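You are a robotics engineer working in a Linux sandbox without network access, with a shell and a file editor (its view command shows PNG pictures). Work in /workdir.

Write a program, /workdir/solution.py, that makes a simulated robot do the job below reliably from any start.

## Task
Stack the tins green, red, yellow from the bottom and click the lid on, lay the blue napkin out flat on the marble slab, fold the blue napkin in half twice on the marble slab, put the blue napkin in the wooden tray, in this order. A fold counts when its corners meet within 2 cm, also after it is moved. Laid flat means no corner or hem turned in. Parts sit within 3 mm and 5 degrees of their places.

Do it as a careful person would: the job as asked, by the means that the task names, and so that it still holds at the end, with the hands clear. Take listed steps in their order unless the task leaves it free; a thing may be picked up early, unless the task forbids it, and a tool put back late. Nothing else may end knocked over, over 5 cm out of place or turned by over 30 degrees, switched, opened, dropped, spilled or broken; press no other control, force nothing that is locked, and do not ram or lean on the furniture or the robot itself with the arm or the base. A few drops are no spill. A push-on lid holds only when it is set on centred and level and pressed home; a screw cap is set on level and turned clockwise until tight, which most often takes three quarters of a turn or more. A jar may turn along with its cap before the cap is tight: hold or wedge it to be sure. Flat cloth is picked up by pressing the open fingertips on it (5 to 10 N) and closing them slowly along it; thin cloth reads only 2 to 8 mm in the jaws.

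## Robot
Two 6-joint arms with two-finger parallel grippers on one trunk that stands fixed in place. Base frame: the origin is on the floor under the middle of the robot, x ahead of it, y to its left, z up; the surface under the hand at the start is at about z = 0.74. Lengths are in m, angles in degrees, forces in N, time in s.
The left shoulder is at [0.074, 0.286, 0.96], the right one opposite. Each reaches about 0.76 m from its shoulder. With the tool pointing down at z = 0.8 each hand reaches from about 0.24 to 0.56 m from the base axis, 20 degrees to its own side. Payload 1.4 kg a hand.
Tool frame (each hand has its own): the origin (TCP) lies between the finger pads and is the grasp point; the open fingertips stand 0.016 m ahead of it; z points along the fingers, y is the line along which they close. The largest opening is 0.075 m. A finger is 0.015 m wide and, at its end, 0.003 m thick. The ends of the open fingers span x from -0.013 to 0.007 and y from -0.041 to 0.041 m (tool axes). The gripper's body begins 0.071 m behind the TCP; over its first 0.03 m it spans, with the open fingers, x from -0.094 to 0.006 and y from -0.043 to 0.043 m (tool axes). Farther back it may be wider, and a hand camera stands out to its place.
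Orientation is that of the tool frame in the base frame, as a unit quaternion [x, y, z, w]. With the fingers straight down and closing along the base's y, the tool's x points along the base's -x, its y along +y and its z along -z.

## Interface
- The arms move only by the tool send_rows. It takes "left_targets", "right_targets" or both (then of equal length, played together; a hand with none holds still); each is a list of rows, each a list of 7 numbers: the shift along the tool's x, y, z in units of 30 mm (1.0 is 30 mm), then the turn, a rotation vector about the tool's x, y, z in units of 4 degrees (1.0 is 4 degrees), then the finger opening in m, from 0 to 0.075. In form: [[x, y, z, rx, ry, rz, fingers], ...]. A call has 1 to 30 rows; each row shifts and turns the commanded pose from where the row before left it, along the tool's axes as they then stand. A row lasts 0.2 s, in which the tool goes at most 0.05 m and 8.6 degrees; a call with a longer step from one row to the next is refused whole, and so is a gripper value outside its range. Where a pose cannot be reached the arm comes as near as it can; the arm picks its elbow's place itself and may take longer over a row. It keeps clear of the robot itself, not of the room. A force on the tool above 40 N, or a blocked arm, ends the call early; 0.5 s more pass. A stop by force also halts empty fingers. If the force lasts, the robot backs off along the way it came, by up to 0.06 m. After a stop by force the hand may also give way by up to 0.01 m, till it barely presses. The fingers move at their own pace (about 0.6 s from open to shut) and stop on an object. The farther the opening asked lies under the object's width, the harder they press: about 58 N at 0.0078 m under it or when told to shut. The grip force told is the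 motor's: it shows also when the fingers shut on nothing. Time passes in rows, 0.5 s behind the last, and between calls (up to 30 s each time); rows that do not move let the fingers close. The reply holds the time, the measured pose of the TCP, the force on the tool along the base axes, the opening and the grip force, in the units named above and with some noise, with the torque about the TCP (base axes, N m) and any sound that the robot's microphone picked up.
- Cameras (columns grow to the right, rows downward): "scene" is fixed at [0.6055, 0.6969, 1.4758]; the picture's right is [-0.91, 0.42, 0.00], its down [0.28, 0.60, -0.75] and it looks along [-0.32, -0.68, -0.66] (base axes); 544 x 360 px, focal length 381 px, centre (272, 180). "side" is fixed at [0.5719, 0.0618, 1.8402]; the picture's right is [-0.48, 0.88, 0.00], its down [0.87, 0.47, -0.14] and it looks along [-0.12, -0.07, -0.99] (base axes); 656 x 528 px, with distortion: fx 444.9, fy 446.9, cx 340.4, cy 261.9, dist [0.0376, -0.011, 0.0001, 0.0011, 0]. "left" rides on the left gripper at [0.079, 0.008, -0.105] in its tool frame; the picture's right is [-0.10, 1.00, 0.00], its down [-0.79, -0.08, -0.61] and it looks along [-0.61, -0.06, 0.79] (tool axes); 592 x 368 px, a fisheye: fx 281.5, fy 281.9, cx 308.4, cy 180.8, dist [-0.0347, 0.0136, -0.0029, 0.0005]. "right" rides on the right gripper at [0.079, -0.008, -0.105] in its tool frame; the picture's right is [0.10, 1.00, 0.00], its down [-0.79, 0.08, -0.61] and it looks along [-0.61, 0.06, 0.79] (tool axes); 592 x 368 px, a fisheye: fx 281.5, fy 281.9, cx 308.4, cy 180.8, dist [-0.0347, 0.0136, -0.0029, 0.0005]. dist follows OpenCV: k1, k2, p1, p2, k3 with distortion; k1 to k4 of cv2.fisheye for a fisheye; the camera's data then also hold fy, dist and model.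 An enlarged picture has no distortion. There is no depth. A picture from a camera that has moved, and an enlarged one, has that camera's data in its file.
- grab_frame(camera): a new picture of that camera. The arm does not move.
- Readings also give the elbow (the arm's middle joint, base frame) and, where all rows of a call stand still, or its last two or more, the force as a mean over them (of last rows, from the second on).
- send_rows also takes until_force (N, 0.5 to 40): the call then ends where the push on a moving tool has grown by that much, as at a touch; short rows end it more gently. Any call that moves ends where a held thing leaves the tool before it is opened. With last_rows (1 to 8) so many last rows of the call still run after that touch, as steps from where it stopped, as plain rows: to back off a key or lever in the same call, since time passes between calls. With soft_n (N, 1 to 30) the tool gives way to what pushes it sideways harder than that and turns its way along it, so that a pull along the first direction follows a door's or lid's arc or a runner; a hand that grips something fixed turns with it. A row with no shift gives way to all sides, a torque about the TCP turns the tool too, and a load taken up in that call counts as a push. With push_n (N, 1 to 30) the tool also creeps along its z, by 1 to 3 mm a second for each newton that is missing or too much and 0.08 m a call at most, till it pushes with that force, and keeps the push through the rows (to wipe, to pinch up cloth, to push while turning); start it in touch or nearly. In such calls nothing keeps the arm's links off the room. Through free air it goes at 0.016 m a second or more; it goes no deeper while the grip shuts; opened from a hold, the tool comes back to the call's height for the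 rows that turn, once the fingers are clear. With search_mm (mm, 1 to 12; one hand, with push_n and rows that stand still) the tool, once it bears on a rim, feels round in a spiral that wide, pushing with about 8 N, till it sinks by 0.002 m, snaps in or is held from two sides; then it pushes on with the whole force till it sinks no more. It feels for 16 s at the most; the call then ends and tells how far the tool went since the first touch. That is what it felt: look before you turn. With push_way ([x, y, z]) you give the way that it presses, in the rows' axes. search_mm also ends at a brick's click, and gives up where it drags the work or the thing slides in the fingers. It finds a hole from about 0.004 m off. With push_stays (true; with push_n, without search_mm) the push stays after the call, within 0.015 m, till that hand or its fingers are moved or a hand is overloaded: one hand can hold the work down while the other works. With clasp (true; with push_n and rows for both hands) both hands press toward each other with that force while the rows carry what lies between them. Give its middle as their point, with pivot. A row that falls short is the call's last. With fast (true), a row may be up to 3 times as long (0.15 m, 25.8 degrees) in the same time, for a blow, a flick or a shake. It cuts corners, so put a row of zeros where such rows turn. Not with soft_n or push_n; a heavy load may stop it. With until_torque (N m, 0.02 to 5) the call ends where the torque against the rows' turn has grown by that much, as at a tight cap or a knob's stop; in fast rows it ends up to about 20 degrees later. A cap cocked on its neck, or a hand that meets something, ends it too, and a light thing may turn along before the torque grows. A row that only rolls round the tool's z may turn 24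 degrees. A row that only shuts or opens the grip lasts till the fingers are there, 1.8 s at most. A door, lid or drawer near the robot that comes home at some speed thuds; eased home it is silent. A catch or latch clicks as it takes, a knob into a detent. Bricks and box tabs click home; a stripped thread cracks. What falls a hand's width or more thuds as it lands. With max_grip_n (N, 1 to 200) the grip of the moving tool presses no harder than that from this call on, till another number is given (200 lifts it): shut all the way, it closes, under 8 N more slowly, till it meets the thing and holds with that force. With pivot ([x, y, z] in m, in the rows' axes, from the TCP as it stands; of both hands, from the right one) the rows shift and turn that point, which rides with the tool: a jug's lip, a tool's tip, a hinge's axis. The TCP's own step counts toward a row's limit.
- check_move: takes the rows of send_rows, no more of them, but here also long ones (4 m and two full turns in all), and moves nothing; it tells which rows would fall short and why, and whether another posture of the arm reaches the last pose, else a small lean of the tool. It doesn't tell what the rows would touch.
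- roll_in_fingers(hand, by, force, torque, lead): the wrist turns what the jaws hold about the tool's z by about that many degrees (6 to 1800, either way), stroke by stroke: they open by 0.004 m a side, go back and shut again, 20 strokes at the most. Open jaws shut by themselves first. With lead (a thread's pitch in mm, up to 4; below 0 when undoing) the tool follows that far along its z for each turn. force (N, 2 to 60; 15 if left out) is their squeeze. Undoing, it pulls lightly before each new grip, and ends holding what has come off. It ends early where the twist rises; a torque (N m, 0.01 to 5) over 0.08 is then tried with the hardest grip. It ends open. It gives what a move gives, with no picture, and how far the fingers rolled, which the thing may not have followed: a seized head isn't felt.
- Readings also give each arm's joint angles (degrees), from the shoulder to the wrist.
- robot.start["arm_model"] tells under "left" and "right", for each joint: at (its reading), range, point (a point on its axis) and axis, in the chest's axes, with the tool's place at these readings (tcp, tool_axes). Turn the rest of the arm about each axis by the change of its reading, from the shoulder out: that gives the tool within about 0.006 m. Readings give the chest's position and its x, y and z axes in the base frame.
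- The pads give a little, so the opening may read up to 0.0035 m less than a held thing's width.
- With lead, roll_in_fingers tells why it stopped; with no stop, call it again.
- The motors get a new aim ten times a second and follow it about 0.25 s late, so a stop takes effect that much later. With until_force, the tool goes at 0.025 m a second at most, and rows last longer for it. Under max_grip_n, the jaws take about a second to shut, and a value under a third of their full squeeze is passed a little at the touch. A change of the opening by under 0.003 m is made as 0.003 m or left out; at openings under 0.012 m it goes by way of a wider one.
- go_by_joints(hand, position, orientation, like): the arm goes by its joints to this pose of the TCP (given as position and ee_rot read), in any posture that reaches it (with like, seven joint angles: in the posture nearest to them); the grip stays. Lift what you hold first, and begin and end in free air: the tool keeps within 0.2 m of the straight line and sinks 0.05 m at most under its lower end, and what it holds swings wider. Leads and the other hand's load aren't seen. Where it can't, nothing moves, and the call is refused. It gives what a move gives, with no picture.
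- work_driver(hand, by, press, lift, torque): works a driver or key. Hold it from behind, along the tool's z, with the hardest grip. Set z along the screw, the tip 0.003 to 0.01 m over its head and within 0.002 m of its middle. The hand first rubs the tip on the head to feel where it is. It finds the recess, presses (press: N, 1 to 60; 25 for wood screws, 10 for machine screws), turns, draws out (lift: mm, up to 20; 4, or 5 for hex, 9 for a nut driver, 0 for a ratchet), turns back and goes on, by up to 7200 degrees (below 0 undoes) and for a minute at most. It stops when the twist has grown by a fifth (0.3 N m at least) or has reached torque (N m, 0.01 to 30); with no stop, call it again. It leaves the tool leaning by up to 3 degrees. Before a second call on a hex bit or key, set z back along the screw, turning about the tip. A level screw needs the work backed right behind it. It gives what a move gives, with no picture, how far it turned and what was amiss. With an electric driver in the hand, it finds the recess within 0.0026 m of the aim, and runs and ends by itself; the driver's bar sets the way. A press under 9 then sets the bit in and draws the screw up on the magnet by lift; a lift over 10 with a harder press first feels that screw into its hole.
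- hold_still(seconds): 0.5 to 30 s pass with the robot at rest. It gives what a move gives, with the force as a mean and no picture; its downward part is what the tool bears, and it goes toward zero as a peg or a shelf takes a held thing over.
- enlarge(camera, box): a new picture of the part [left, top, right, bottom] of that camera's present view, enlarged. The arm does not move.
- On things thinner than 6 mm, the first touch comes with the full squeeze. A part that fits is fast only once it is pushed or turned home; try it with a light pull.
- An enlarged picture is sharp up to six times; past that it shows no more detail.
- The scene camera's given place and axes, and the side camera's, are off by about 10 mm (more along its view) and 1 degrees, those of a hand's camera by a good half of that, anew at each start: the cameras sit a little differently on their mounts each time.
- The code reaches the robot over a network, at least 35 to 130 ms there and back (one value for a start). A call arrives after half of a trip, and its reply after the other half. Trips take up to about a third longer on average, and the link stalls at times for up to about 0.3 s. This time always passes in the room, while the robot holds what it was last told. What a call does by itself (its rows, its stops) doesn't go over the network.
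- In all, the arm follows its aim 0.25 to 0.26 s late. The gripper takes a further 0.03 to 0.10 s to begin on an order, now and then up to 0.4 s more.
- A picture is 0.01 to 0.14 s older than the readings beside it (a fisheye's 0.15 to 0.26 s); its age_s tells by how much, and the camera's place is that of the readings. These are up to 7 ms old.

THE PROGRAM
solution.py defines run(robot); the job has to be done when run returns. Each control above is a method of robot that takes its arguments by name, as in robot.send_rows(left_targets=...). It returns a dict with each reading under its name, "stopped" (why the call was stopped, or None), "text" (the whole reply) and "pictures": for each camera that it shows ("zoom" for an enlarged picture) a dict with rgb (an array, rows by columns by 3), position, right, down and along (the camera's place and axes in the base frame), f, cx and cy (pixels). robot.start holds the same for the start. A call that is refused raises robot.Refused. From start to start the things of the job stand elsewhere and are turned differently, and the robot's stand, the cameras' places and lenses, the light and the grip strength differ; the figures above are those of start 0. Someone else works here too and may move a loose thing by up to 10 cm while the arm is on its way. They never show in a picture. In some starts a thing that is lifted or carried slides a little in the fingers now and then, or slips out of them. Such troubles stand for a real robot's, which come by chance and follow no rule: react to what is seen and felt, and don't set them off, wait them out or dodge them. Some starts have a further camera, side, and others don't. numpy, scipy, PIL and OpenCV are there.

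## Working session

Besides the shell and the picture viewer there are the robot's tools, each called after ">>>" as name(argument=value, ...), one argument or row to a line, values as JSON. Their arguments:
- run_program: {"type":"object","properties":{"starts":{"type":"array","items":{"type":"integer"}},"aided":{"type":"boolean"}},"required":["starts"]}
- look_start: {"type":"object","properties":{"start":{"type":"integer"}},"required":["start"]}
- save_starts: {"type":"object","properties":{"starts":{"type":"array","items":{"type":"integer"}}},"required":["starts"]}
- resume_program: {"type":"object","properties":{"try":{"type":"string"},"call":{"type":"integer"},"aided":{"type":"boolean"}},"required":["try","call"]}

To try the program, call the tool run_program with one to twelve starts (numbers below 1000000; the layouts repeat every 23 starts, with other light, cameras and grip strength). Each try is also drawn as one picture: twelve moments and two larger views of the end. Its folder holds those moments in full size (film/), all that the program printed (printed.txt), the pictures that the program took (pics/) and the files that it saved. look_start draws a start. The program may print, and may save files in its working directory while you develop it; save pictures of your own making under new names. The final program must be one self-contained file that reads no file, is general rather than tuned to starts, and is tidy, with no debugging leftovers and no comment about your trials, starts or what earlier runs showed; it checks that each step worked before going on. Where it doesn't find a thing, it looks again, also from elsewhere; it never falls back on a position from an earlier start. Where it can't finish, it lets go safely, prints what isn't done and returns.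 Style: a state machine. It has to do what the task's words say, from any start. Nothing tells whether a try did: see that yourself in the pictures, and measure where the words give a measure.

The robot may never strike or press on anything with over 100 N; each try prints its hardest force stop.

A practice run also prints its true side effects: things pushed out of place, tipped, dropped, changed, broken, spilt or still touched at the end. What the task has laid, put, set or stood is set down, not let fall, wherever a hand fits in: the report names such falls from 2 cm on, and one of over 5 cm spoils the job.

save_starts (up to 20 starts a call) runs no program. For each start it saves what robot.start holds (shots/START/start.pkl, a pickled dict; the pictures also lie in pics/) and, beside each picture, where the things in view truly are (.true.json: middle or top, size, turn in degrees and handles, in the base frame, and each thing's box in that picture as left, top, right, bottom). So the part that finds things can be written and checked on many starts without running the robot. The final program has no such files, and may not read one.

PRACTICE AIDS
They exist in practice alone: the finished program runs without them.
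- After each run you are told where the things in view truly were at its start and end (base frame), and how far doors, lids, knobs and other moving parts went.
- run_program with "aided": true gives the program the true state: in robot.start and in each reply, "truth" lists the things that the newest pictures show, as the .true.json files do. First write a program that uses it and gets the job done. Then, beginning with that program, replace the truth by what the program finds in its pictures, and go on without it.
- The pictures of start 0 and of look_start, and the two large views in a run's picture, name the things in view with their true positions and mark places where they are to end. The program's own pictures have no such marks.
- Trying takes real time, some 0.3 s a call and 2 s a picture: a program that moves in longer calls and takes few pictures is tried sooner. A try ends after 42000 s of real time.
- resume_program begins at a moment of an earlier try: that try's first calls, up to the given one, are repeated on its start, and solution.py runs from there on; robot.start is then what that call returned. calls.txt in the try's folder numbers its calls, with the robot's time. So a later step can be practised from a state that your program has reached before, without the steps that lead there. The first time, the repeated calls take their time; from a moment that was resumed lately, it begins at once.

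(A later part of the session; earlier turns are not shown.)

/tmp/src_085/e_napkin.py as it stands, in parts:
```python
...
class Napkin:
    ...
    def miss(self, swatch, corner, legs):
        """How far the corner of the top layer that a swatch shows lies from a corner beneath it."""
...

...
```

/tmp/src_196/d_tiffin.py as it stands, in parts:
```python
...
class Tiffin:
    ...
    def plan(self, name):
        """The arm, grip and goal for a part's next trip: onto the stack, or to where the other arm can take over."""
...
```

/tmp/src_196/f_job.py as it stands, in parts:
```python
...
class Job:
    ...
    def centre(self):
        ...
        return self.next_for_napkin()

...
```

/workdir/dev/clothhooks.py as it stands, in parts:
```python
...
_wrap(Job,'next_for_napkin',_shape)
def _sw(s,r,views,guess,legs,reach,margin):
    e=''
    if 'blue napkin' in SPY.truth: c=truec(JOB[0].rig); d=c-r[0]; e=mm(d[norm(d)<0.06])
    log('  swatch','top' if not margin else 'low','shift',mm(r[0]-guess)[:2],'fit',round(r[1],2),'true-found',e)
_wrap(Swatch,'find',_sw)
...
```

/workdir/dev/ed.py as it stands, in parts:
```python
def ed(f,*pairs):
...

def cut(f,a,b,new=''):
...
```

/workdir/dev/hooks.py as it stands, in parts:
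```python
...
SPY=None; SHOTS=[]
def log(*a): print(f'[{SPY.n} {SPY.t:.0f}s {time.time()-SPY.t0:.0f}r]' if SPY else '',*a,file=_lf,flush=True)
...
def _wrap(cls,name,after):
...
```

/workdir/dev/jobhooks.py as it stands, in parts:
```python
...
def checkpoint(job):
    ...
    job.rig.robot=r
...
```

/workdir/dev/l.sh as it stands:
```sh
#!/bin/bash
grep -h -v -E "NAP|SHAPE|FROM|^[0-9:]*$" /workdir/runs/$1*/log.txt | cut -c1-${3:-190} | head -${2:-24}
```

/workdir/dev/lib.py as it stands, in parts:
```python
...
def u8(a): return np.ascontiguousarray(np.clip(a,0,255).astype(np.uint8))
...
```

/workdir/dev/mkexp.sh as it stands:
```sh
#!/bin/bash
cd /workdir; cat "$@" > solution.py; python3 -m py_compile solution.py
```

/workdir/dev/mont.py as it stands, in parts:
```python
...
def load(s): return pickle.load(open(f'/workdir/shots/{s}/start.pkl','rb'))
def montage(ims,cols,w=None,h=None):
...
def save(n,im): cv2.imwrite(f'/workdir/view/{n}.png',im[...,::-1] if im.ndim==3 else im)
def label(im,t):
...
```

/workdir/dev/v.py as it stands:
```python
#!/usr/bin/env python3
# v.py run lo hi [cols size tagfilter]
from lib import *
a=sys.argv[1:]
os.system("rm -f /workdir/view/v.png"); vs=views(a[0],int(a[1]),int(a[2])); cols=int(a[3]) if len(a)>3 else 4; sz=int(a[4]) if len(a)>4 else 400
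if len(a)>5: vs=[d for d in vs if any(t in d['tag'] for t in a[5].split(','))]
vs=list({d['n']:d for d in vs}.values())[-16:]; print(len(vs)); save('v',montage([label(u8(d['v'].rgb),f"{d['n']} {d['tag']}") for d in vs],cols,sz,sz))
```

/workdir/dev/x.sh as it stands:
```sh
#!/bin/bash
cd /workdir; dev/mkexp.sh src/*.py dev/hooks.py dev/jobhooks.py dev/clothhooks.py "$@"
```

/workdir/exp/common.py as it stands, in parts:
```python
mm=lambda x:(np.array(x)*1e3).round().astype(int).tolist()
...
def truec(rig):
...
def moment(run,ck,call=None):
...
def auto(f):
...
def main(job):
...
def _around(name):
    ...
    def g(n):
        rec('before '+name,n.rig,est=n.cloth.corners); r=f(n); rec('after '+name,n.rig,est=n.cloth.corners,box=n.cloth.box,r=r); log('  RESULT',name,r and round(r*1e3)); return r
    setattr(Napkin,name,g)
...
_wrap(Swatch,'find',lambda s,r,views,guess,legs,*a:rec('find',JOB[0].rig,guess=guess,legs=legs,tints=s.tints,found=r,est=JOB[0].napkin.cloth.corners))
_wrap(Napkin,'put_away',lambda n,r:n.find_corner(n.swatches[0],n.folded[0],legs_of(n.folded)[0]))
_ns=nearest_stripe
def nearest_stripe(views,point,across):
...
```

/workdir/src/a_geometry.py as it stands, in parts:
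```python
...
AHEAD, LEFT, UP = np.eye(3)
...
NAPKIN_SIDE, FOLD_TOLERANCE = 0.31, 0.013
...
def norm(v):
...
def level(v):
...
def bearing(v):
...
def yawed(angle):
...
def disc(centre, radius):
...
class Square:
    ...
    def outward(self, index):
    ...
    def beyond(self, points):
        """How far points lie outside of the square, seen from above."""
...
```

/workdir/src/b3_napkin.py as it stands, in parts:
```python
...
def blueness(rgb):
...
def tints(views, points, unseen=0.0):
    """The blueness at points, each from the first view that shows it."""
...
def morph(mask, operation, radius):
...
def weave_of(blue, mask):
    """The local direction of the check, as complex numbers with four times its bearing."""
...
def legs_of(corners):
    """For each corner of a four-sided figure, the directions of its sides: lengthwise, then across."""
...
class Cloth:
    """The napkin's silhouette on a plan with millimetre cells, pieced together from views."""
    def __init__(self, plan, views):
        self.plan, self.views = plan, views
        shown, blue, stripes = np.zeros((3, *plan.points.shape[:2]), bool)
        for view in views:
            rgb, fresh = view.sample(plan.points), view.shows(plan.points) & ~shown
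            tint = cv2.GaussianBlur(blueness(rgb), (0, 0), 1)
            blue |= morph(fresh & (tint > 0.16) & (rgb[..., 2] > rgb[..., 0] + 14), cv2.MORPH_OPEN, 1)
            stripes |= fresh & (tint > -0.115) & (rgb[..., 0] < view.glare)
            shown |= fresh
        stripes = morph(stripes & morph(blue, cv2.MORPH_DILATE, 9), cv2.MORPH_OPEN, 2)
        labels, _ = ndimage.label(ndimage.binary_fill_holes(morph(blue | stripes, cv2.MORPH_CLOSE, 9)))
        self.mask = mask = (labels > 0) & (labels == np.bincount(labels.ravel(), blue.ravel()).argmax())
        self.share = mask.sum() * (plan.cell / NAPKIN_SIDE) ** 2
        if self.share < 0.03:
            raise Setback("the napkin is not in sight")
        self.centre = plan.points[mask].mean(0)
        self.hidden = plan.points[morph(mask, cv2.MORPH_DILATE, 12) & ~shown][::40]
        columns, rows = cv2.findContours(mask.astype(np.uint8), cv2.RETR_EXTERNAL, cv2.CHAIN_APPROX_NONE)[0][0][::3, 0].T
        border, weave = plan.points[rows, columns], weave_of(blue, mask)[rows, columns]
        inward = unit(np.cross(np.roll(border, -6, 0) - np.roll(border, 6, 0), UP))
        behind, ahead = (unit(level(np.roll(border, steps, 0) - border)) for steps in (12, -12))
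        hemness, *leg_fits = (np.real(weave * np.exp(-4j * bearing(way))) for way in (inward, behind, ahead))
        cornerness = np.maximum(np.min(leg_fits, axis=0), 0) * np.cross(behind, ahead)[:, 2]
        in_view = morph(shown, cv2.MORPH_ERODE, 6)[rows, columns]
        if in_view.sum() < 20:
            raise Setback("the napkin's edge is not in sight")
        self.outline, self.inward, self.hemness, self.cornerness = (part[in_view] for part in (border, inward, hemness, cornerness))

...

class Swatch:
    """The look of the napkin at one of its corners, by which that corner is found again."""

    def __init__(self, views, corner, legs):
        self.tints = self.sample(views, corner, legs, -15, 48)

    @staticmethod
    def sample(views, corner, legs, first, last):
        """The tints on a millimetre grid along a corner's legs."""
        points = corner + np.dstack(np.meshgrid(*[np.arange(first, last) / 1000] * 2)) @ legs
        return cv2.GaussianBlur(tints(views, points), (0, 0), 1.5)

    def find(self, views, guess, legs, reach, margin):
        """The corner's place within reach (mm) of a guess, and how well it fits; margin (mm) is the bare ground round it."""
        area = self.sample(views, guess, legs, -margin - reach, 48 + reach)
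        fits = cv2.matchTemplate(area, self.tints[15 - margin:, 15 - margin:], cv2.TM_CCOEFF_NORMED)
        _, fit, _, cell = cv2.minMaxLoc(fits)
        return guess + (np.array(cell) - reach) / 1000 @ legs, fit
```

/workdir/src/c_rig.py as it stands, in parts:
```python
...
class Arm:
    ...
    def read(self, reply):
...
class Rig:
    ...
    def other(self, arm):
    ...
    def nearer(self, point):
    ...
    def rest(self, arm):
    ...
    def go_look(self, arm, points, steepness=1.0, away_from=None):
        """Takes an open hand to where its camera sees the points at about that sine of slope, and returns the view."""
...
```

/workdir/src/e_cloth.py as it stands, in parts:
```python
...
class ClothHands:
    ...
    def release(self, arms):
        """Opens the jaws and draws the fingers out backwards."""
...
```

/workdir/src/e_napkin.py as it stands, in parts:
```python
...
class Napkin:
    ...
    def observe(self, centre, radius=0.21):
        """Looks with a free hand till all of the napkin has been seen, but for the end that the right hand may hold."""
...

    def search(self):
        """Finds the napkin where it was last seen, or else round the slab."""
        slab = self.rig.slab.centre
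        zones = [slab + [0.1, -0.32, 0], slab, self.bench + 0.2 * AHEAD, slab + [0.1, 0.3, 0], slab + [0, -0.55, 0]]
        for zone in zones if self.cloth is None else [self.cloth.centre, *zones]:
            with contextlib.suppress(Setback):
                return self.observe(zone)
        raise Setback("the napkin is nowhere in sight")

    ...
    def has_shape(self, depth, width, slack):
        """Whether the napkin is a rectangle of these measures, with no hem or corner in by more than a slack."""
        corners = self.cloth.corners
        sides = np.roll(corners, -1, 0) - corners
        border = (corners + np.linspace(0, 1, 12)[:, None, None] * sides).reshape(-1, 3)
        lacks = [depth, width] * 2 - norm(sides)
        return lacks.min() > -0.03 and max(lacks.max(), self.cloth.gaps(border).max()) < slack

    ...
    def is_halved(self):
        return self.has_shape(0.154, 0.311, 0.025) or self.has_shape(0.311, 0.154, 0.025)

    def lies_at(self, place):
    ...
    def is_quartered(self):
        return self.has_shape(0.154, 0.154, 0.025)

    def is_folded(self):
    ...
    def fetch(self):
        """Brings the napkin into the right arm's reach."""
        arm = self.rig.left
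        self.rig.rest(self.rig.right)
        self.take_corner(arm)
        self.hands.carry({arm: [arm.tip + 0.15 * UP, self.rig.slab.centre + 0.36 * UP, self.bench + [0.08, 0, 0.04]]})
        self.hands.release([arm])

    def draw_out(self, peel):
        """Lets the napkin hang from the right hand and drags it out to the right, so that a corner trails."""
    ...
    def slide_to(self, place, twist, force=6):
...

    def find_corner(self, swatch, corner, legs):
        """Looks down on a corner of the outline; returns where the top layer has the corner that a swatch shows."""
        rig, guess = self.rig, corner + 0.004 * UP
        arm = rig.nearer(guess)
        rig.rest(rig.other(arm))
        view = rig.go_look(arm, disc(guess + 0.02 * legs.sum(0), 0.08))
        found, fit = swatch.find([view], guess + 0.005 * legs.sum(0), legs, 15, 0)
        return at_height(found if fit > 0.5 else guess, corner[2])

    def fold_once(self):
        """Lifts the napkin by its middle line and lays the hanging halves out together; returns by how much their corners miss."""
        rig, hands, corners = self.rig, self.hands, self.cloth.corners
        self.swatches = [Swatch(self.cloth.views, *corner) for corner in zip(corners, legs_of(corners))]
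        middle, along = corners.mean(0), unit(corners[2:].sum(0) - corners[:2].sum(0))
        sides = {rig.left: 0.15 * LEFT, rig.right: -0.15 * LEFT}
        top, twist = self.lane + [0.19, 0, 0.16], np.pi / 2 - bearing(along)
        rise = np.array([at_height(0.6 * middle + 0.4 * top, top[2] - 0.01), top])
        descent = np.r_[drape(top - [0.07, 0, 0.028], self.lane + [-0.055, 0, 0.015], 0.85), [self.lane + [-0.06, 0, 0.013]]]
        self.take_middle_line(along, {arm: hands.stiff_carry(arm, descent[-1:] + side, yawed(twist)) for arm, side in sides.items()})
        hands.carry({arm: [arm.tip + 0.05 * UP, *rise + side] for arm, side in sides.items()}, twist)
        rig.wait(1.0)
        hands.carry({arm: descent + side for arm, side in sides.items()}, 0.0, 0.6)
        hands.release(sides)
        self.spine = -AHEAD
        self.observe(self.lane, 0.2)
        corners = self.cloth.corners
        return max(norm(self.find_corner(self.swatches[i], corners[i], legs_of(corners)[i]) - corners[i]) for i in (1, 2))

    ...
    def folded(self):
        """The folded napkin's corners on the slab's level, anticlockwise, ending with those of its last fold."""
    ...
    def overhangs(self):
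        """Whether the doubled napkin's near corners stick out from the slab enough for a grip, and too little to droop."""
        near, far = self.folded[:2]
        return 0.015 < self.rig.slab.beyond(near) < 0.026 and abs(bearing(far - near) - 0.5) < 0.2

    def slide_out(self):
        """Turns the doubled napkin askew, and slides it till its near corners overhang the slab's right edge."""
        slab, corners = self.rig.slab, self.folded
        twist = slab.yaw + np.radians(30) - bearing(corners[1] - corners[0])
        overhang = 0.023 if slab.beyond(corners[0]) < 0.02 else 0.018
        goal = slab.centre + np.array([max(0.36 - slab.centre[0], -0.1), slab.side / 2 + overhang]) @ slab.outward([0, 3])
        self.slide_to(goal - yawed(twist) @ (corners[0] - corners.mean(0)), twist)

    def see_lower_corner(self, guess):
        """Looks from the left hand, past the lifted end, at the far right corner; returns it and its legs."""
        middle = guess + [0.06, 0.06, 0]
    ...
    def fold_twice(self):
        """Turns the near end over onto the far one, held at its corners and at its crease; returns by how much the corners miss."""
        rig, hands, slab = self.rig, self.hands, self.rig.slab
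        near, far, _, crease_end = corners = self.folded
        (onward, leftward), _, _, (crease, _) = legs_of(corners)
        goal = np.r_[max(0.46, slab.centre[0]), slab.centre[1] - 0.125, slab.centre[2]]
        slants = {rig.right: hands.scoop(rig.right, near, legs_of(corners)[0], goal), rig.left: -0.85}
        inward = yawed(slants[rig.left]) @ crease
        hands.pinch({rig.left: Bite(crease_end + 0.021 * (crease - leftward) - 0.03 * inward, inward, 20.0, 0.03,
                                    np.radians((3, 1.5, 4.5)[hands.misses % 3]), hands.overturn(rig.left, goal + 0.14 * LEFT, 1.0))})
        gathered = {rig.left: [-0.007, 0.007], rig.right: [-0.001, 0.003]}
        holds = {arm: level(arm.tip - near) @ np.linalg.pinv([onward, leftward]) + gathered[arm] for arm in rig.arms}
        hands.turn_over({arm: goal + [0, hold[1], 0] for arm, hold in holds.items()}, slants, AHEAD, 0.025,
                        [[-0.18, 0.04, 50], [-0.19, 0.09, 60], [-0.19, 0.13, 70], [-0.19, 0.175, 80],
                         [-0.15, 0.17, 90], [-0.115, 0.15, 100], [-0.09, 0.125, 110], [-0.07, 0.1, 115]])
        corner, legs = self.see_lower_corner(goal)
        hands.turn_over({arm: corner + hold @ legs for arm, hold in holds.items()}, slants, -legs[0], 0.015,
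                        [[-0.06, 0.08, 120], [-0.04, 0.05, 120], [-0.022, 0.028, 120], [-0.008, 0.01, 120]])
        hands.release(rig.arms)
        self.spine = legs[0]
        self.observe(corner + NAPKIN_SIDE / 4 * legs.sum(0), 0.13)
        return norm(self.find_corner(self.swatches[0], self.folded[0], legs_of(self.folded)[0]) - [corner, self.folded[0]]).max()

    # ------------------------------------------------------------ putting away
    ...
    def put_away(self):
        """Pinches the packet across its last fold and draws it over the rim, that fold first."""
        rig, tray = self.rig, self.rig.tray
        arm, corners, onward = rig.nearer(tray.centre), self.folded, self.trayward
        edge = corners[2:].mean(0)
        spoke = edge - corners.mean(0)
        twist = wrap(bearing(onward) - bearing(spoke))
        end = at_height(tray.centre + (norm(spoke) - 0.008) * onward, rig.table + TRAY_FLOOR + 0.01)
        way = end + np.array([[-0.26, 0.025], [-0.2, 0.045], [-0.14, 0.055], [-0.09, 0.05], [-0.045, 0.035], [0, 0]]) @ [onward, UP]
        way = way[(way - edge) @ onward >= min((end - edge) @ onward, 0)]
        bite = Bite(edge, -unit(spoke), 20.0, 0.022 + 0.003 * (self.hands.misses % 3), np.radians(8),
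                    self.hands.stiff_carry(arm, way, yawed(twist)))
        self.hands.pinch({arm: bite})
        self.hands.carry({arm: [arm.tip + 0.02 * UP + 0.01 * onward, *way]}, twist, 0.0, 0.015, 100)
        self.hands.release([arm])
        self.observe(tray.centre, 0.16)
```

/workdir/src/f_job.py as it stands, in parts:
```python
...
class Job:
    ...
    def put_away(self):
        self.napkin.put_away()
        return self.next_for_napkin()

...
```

View /workdir/view/v.png

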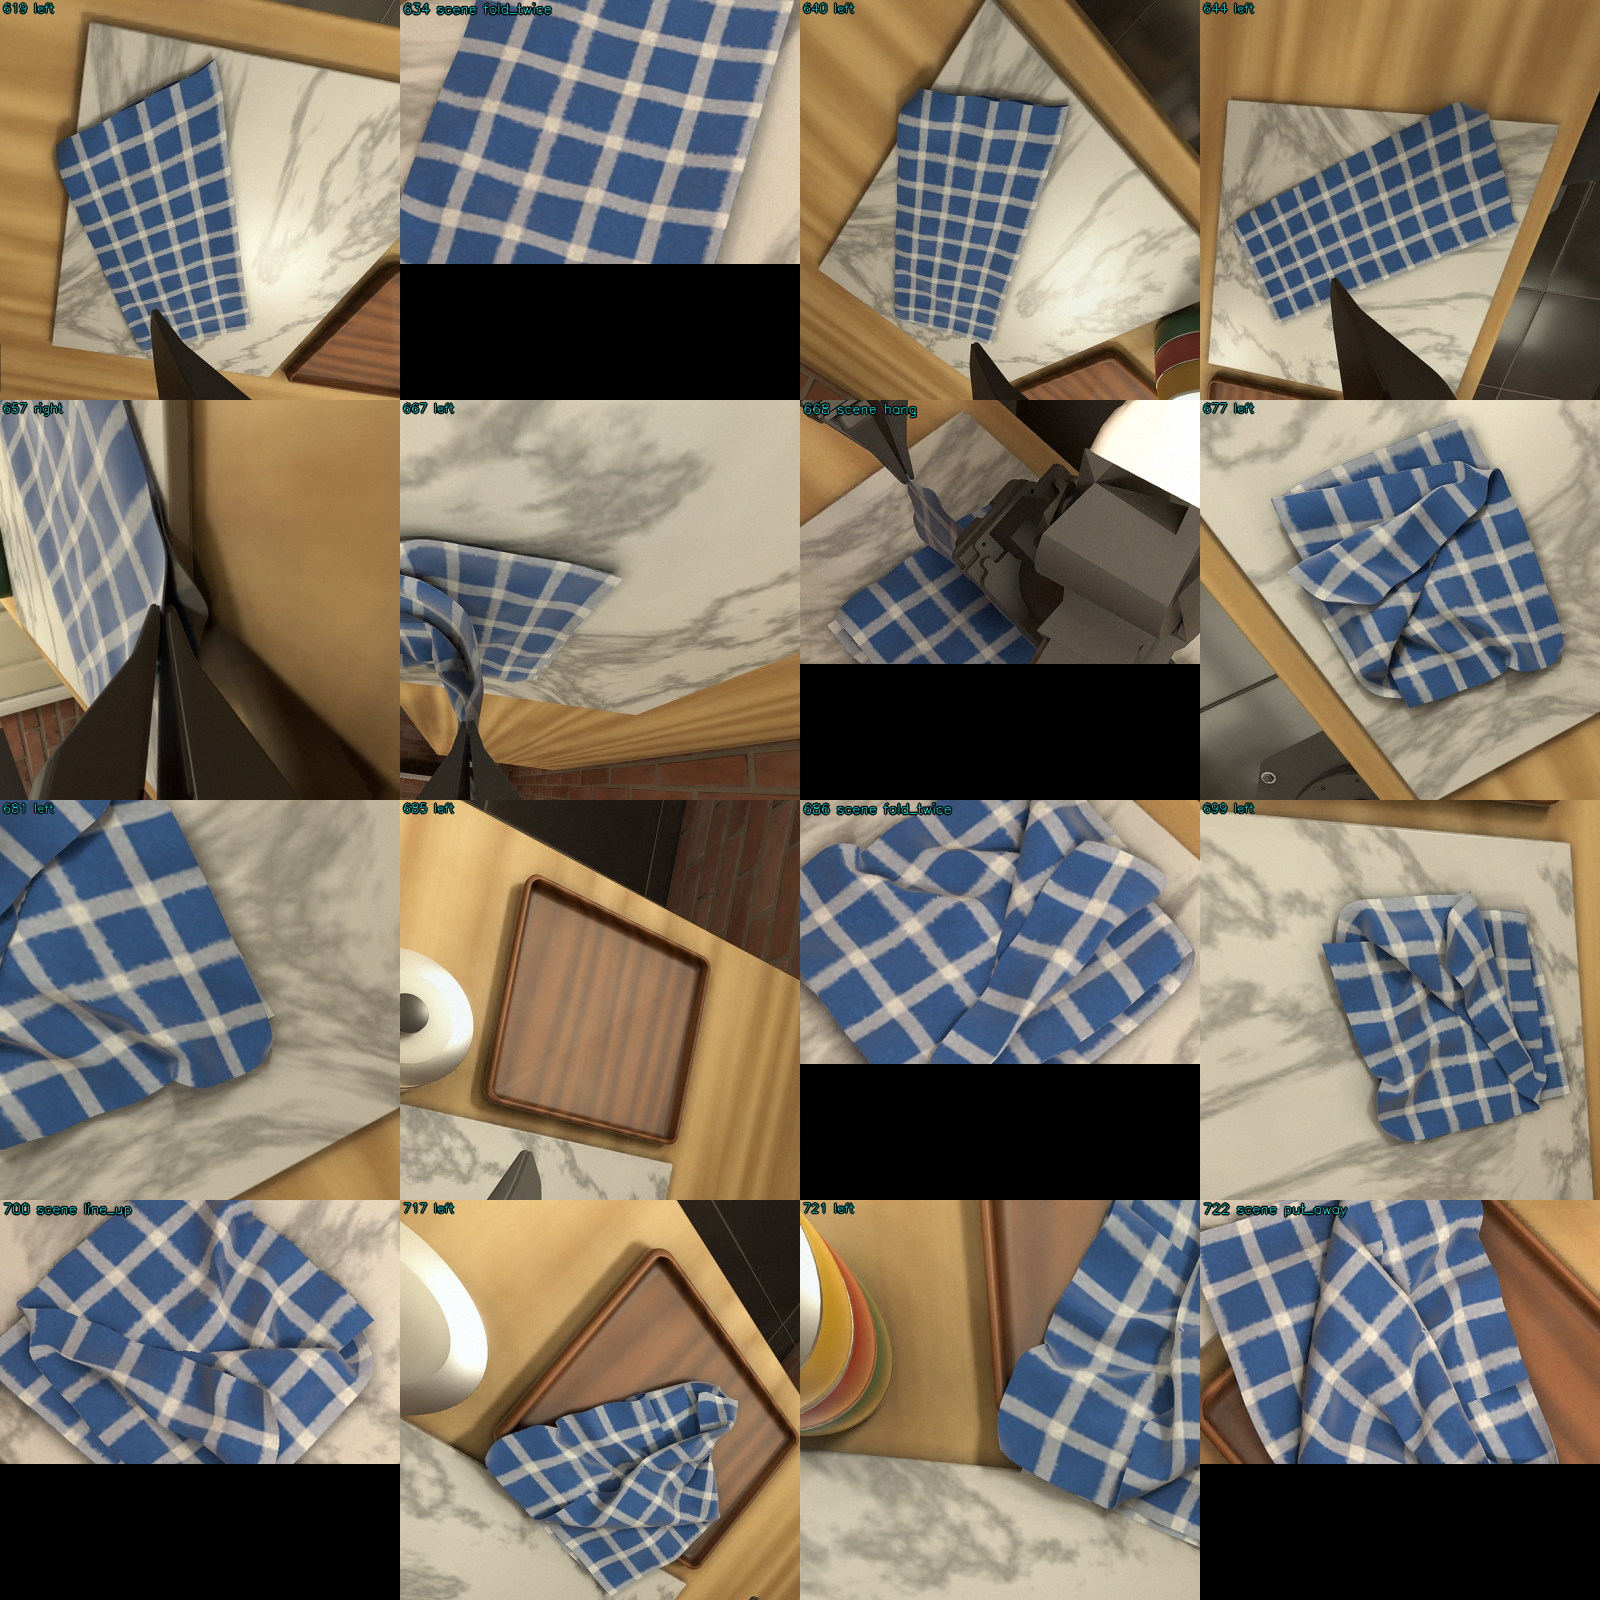

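```bash
cd /workdir && cat > exp/k.py <<'E'
moment('217_start53',582)
def so(n,overhang,gain=1.0):
    slab, corners = n.rig.slab, n.folded
    twist = slab.yaw + np.radians(30) - bearing(corners[1] - corners[0])
    goal = slab.centre + np.array([max(0.36 - slab.centre[0], -0.1), slab.side / 2 + overhang]) @ slab.outward([0, 3])
    place=goal - yawed(twist) @ (corners[0] - corners.mean(0))
    n.slide_to(place, gain*twist); near,far=n.folded[:2]; c=np.array(sorted(truec(n.rig),key=lambda p:norm(p-near))[:2])
    log('NOTE',overhang,'twist',round(twist,2),'moved',mm(place-corners.mean(0)),'miss',mm(n.folded.mean(0)-place),'est',mm(slab.beyond(near)),round(bearing(far-near),2),'true',mm(slab.beyond(c)),'z',mm(c[:,2]-slab.centre[2]))
def f(job,rig,n):
    n.observe(n.cloth.centre)
    for o in(-0.02,0.008,0.013,0.017,0.021): so(n,o); checkpoint(job)
auto(f)
E
dev/x.sh exp/common.py exp/k.py
```

```text
(no output)
```

>>> resume_program(
  try="217_start53",
  call=582,
  aided=true,
)

```text
start 53: the program ran to its end; ended at 1048 s after 85 calls; force stops 0; side effects: none; picture: runs/218_start53/film.png
truly, at the start (base frame, m): green tiffin tin middle [0.336, 0.523, 0.763], turned 39.0 degrees; red tiffin tin middle [0.386, 0.044, 0.763], turned -122.0 degrees; yellow tiffin tin middle [0.346, 0.654, 0.763], turned -77.0 degrees; tiffin lid middle [0.442, -0.085, 0.754], turned 172.0 degrees; blue napkin middle [0.638, 0.003, 0.763], its own corners [[0.634, 0.024, 0.741], [0.712, -0.054, 0.741], [0.673, 0.046, 0.741], [0.528, 0.056, 0.742]], 17% lying open; marble slab top [0.46, 0.29, 0.75], turned -90.0 degrees; lunch tray top [0.53, 0.602, 0.745], turned -90.0 degrees; wooden tray middle [0.53, 0.602, 0.751], turned -90.0 degrees
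truly, at the end (base frame, m): green tiffin tin middle [0.337, 0.524, 0.763], turned 39.0 degrees; red tiffin tin middle [0.337, 0.525, 0.803], turned -51.0 degrees; yellow tiffin tin middle [0.337, 0.525, 0.843], turned -74.0 degrees; tiffin lid middle [0.337, 0.525, 0.874], turned -116.0 degrees; blue napkin middle [0.457, 0.236, 0.753], its own corners [[0.629, 0.255, 0.753], [0.626, 0.251, 0.753], [0.356, 0.093, 0.749], [0.357, 0.096, 0.749]], 50% lying open; marble slab top [0.46, 0.29, 0.75], turned -90.0 degrees; lunch tray top [0.53, 0.602, 0.745], turned -90.0 degrees
```

```bash
cd /workdir; dev/l.sh 218 100 210| grep -v "  seen"; grep NAP runs/191*/log.txt | tail -3 | cut -c1-200
```

```text
[610 964s 57r] NOTE -0.02 twist -1.05 moved [67, 8, 0] miss [3, -1, 0] est -8 0.64 true [-13, -17] z [1, 1]
[623 986s 103r] NOTE 0.008 twist -0.11 moved [-3, -26, 0] miss [1, 3, 0] est 5 0.52 true [0, -4] z [0, 1]
[640 1010s 150r] NOTE 0.013 twist -0.0 moved [-2, -8, 0] miss [-3, 1, 0] est 10 0.51 true [7, 3] z [0, 0]
[653 1029s 189r] NOTE 0.017 twist 0.01 moved [2, -6, 0] miss [-2, 1, 0] est 17 0.52 true [12, 9] z [-1, -1]
[667 1048s 238r] NOTE 0.021 twist 0.0 moved [3, -4, 0] miss [0, 1, 0] est 18 0.51 true [12, 9] z [-1, -1]
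[667 1048s 238r] END
[376 545s 44r] NAP  [[620, 251, 741], [619, 245, 741], [352, 89, 753], [351, 94, 752]] open 0.49 top 0.762 jaws []
[391 566s 86r] NAP  [[621, 251, 741], [619, 245, 741], [352, 89, 753], [351, 94, 752]] open 0.5 top 0.762 jaws []
[403 582s 118r] NAP  [[621, 251, 741], [620, 245, 741], [355, 87, 752], [354, 92, 751]] open 0.49 top 0.762 jaws []
```

```bash
cd /workdir/dev && cat > t_even.py <<'E'
from lib import *
mm=lambda x:(np.array(x)*1e3).round().astype(int).tolist()
out=[]
for f in sorted(sum((glob.glob(f'/workdir/runs/{r}_*/n/*.pkl') for r in sys.argv[1:]),[])):
    d=pickle.load(open(f,'rb'))
    if d['who'] not in('fold_once','fold_twice','put_away'): continue
    im=cv2.imdecode(d['im'],1).astype(np.float32); tint=cv2.GaussianBlur(blueness(im),(0,0),1); blue=(tint>0.16)&(im[...,2]>im[...,0]+14)
    mask=np.zeros(blue.shape,np.uint8); cv2.fillPoly(mask,[((d['outline']-d['centre'])[:,:2]*1e3+300).round().astype(np.int32)],1); mask=mask>0
    w=weave_of(blue,mask)[morph(mask,cv2.MORPH_ERODE,15)]; e=np.real(w*np.conj(w.mean())/abs(w.mean()))
    s=np.sort(cdist(d['true'],d['true'])[np.triu_indices(4,1)]); err=s[1] if d['who']=='fold_once' else s[-1]
    c=((d['c']-d['centre'])[:2]*1e3+300).astype(int)
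    out.append((np.percentile(e,5),label(u8(np.pad(im,((200,200),(200,200),(0,0)))[c[1]+25:c[1]+375,c[0]+25:c[0]+375]),f"{np.percentile(e,5):.2f} {e.mean():.2f} err {mm(err)}")))
out.sort(key=lambda o:o[0]); print(len(out)); save('v',montage([o[1] for o in out][:54],9,200,200))
E
python3 t_even.py 155 193 196 212 213 217
```

```text
44
```

View /workdir/view/v.png

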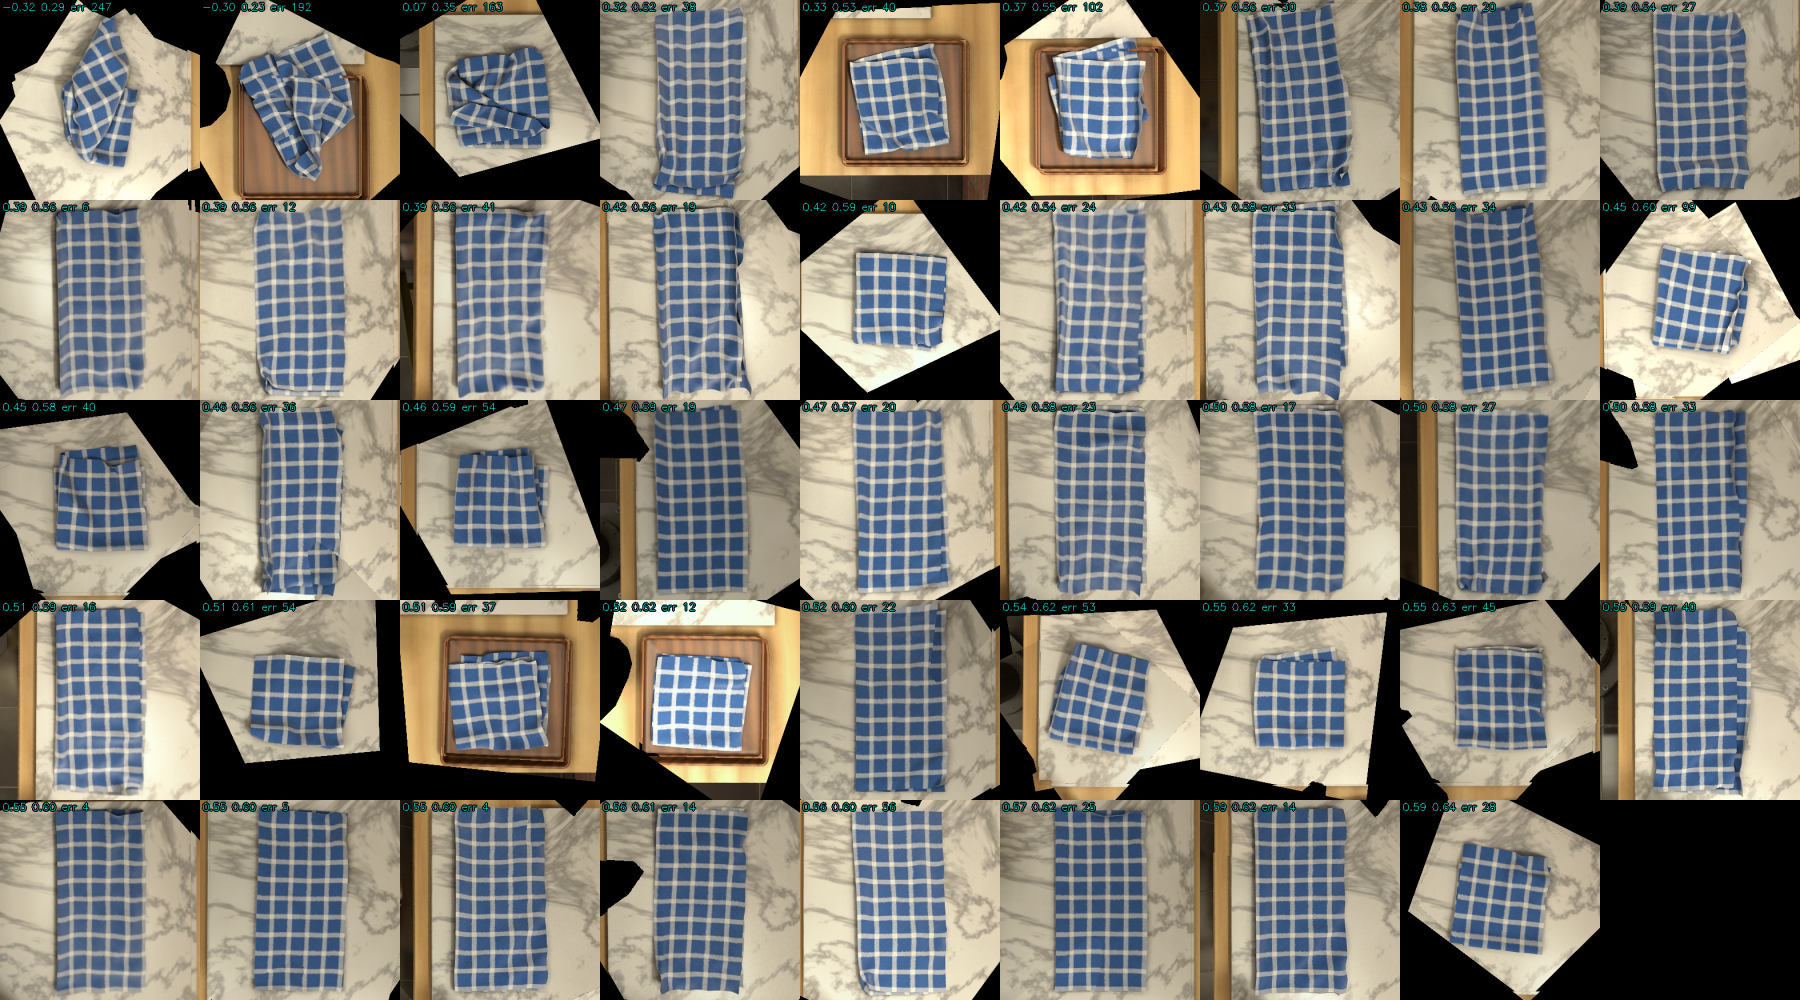

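```bash
cd /workdir && python3 - <<'E'
import sys,re; sys.path.insert(0,'dev')
from ed import *
ed('src/b3_napkin.py','''        border, weave = plan.points[rows, columns], weave_of(blue, mask)[rows, columns]
''','''        weave = weave_of(blue, mask)
        self.evenness = abs(weave[mask].mean())
        border, weave = plan.points[rows, columns], weave[rows, columns]
''')
ed('src/e_napkin.py',"        return self.has_shape(0.154, 0.311, 0.025) or self.has_shape(0.311, 0.154, 0.025)\n","        return self.cloth.evenness > 0.47 and (self.has_shape(0.154, 0.311, 0.025) or self.has_shape(0.311, 0.154, 0.025))\n",
"        return self.has_shape(0.154, 0.154, 0.025)\n","        return self.cloth.evenness > 0.47 and self.has_shape(0.154, 0.154, 0.025)\n",
'''        corners = self.cloth.corners
        return max(norm(self.find_corner(self.swatches[i], corners[i], legs_of(corners)[i]) - corners[i]) for i in (1, 2))
''','''        return max(self.mismatch(0, self.swatches[1]), self.mismatch(1, self.swatches[2]))
''',
'''        return norm(self.find_corner(self.swatches[0], self.folded[0], legs_of(self.folded)[0]) - [corner, self.folded[0]]).max()
''','''        return self.mismatch(0, self.swatches[0], corner)
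''',
"return 0.015 < self.rig.slab.beyond(near) < 0.026","return 0.014 < self.rig.slab.beyond(near) < 0.022",
"        overhang = 0.023 if slab.beyond(corners[0]) < 0.02 else 0.018\n","        overhang = -0.02 if abs(twist) > 0.25 else 0.02 if slab.beyond(corners[0]) < 0.018 else 0.016\n",
'''(corners[0] - corners.mean(0)), twist)

''','''(corners[0] - corners.mean(0)), twist)
        self.look_closer(self.rig.right, self.folded[0])

''',
'''    def search(self):''','''    def look_closer(self, arm, spot):
        """Renews the picture of the napkin round a spot by a view from straight above."""
        self.rig.rest(self.rig.other(arm))
        self.cloth = Cloth(self.cloth.plan, [self.rig.go_look(arm, disc(spot, 0.1)), *self.cloth.views])

    def search(self):''',
'''        self.observe(tray.centre, 0.16)
''','''        self.observe(tray.centre, 0.16)
        return self.mismatch(0, self.swatches[0])
''',
'''        self.hands.release([arm])
        self.observe(tray''','''        self.hands.release([arm])
        self.spine = onward
        self.observe(tray''',
'''that fold first."""''','''that fold first; returns by how much its corners miss."""''')
cut('src/e_napkin.py','    def find_corner(self','    def fold_once','''    def mismatch(self, index, swatch, *others):
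        """How far the top layer's corner, which a swatch shows, lies from a corner of the folded napkin and from other points."""
        self.look_closer(self.rig.nearer(self.folded[index]), self.folded[index])
        corner, legs = self.folded[index], legs_of(self.folded)[index]
        found, fit = swatch.find(self.cloth.views, corner + 0.002 * UP, legs if self.is_quartered() else legs[::-1])
        return norm(level(found - [corner, *others])).max() if fit > 0.75 else np.inf

''')
s=open('src/b3_napkin.py').read(); s=s[:s.index('class Swatch')]+'''class Swatch:
    """The look of the napkin at one of its corners, by which that corner is found again."""

    def __init__(self, views, corner, legs):
        self.tints = self.sample(views, corner, legs, 0, 48)

    @staticmethod
    def sample(views, corner, legs, first, last):
        """The tints on a millimetre grid along a corner's legs."""
        points = corner + np.dstack(np.meshgrid(*[np.arange(first, last) / 1000] * 2)) @ legs
        return cv2.GaussianBlur(tints(views, points), (0, 0), 1.5)

    def find(self, views, guess, legs):
        """The corner's place, from 10 mm outside of a guess to 20 mm inside, and how well it fits."""
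        _, fit, _, cell = cv2.minMaxLoc(cv2.matchTemplate(self.sample(views, guess, legs, -10, 68), self.tints, cv2.TM_CCOEFF_NORMED))
        return guess + (np.array(cell) - 10) / 1000 @ legs, fit
'''
open('src/b3_napkin.py','w').write(s)
ed('src/f_job.py','''        self.napkin.put_away()
''','''        self.folds = 2 if self.napkin.put_away() <= FOLD_TOLERANCE else 0
''')
ed('dev/clothhooks.py',"def _sw(s,r,views,guess,legs,reach,margin):","def _sw(s,r,views,guess,legs):","'top' if not margin else 'low',","")
ed('exp/common.py',"_wrap(Napkin,'put_away',lambda n,r:n.find_corner(n.swatches[0],n.folded[0],legs_of(n.folded)[0]))\n","","r and round(r*1e3)","r and np.round(r*1e3)","mm=lambda x:(np.array(x)*1e3)","mm=lambda x:(np.clip(x,-9.999,9.999)*1e3)")
open('exp/k.py','w').write('''moment('218_start53',667)
STOP=('draw_out','lay_flat','fetch'); FOLD_TOLERANCE=0.025; MAXV=5
def f(job,rig,n):
    for s in n.swatches: s.tints=s.tints[15:,15:]
    job.visits.clear(); n.observe(n.cloth.centre); n.look_closer(rig.right,n.folded[0]); log('NOTE',mm(rig.slab.beyond(n.folded[0]))); job.state='fold_twice'; main(job)
auto(f)
''')
open('exp/common.py','a').write('''def _so(n,r):
    if 'blue napkin' in SPY.truth: slab=n.rig.slab; near,far=n.folded[:2]; c=np.array(sorted(truec(n.rig),key=lambda p:norm(p-near))[:2]); log('NOTE overhang est',mm(slab.beyond(near)),round(bearing(far-near),2),'true',mm(slab.beyond(c)),'z',mm(c[:,2]-slab.centre[2]))
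_wrap(Napkin,'slide_out',_so)
''')
E
dev/x.sh exp/common.py exp/k.py
```

```text
(no output)
```

>>> resume_program(
  try="218_start53",
  call=667,
  aided=true,
)

```text
start 53: the program ran to its end; ended at 1195 s after 96 calls; force stops 0; side effects: none; picture: runs/219_start53/film.png
truly, at the start (base frame, m): green tiffin tin middle [0.336, 0.523, 0.763], turned 39.0 degrees; red tiffin tin middle [0.386, 0.044, 0.763], turned -122.0 degrees; yellow tiffin tin middle [0.346, 0.654, 0.763], turned -77.0 degrees; tiffin lid middle [0.442, -0.085, 0.754], turned 172.0 degrees; blue napkin middle [0.638, 0.003, 0.763], its own corners [[0.634, 0.024, 0.741], [0.712, -0.054, 0.741], [0.673, 0.046, 0.741], [0.528, 0.056, 0.742]], 17% lying open; marble slab top [0.46, 0.29, 0.75], turned -90.0 degrees; lunch tray top [0.53, 0.602, 0.745], turned -90.0 degrees; wooden tray middle [0.53, 0.602, 0.751], turned -90.0 degrees
truly, at the end (base frame, m): green tiffin tin middle [0.337, 0.524, 0.763], turned 39.0 degrees; red tiffin tin middle [0.337, 0.525, 0.803], turned -51.0 degrees; yellow tiffin tin middle [0.337, 0.525, 0.843], turned -74.0 degrees; tiffin lid middle [0.337, 0.525, 0.874], turned -116.0 degrees; blue napkin middle [0.526, 0.595, 0.749], its own corners [[0.465, 0.518, 0.746], [0.463, 0.52, 0.746], [0.446, 0.52, 0.756], [0.451, 0.526, 0.754]], 27% lying open; marble slab top [0.46, 0.29, 0.75], turned -90.0 degrees; lunch tray top [0.53, 0.602, 0.745], turned -90.0 degrees; wooden tray middle [0.53, 0.602, 0.751], turned -90.0 degrees
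```

```bash
cd /workdir; dev/l.sh 219 100 210| grep -v "  seen"; cd dev;  python3 v.py 219_start53 615 822 4 400
```

```text
[679 1062s 12r] NOTE 13
[689 1084s 62r]   shut [1.5]
[689 1084s 62r] NOTE in hand 13 [[-6, 0, -5], [-4, 0, -9]] 0.0015 [6, 15, 6]
[698 1096s 120r]   drawn [('left', 2.0, [22, -9, 2], 'yaw -109 z [ 0.06 -0.03 -1.  ]')]
[701 1103s 162r] NOTE lower [7, 0, 0] [[-2, 26, 4], [2, 27, 3]] [-178.   92.]
[704 1106s 181r]   release at [2.0, 1.5]
[716 1124s 212r]   swatch shift [-9, 8] fit 0.76 true-found [[5, 14, -1], [3, 12, -1], [0, -4, 11], [-1, 4, 8]]
[716 1124s 212r]   RESULT fold_twice 13.0
[721 1134s 220r] STATE -> line_up
[722 1134s 220r] SPREAD fold_twice [3, 23, 15, 21, 13, 9] [[470, 192, 1], [468, 190, 1], [465, 173, 13], [464, 181, 10]] top 20
[736 1155s 291r]   RESULT line_up None
[736 1155s 291r] STATE -> put_away
[737 1155s 291r] SPREAD line_up [3, 22, 14, 20, 12, 9] [[466, 274, 1], [464, 276, 1], [447, 277, 12], [455, 279, 9]] top 20
[746 1168s 328r]   drawn [('left', 2.2, [5, -16, 4], 'yaw 4 z [ 0.41 -0.11 -0.91]')]
[748 1175s 368r]   release at [2.0]
[758 1186s 389r]   swatch shift [4, 11] fit 0.8 true-found [[18, -9, -6], [16, -7, -6], [-1, -7, 4], [4, -1, 2]]
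[758 1186s 389r]   RESULT put_away 12.0
[762 1195s 396r] STATE -> finish
[763 1195s 397r] SPREAD put_away [3, 22, 18, 20, 16, 8] [[465, 518, -4], [463, 520, -4], [446, 520, 6], [451, 526, 4]] top 14
[763 1195s 397r] END
15
```

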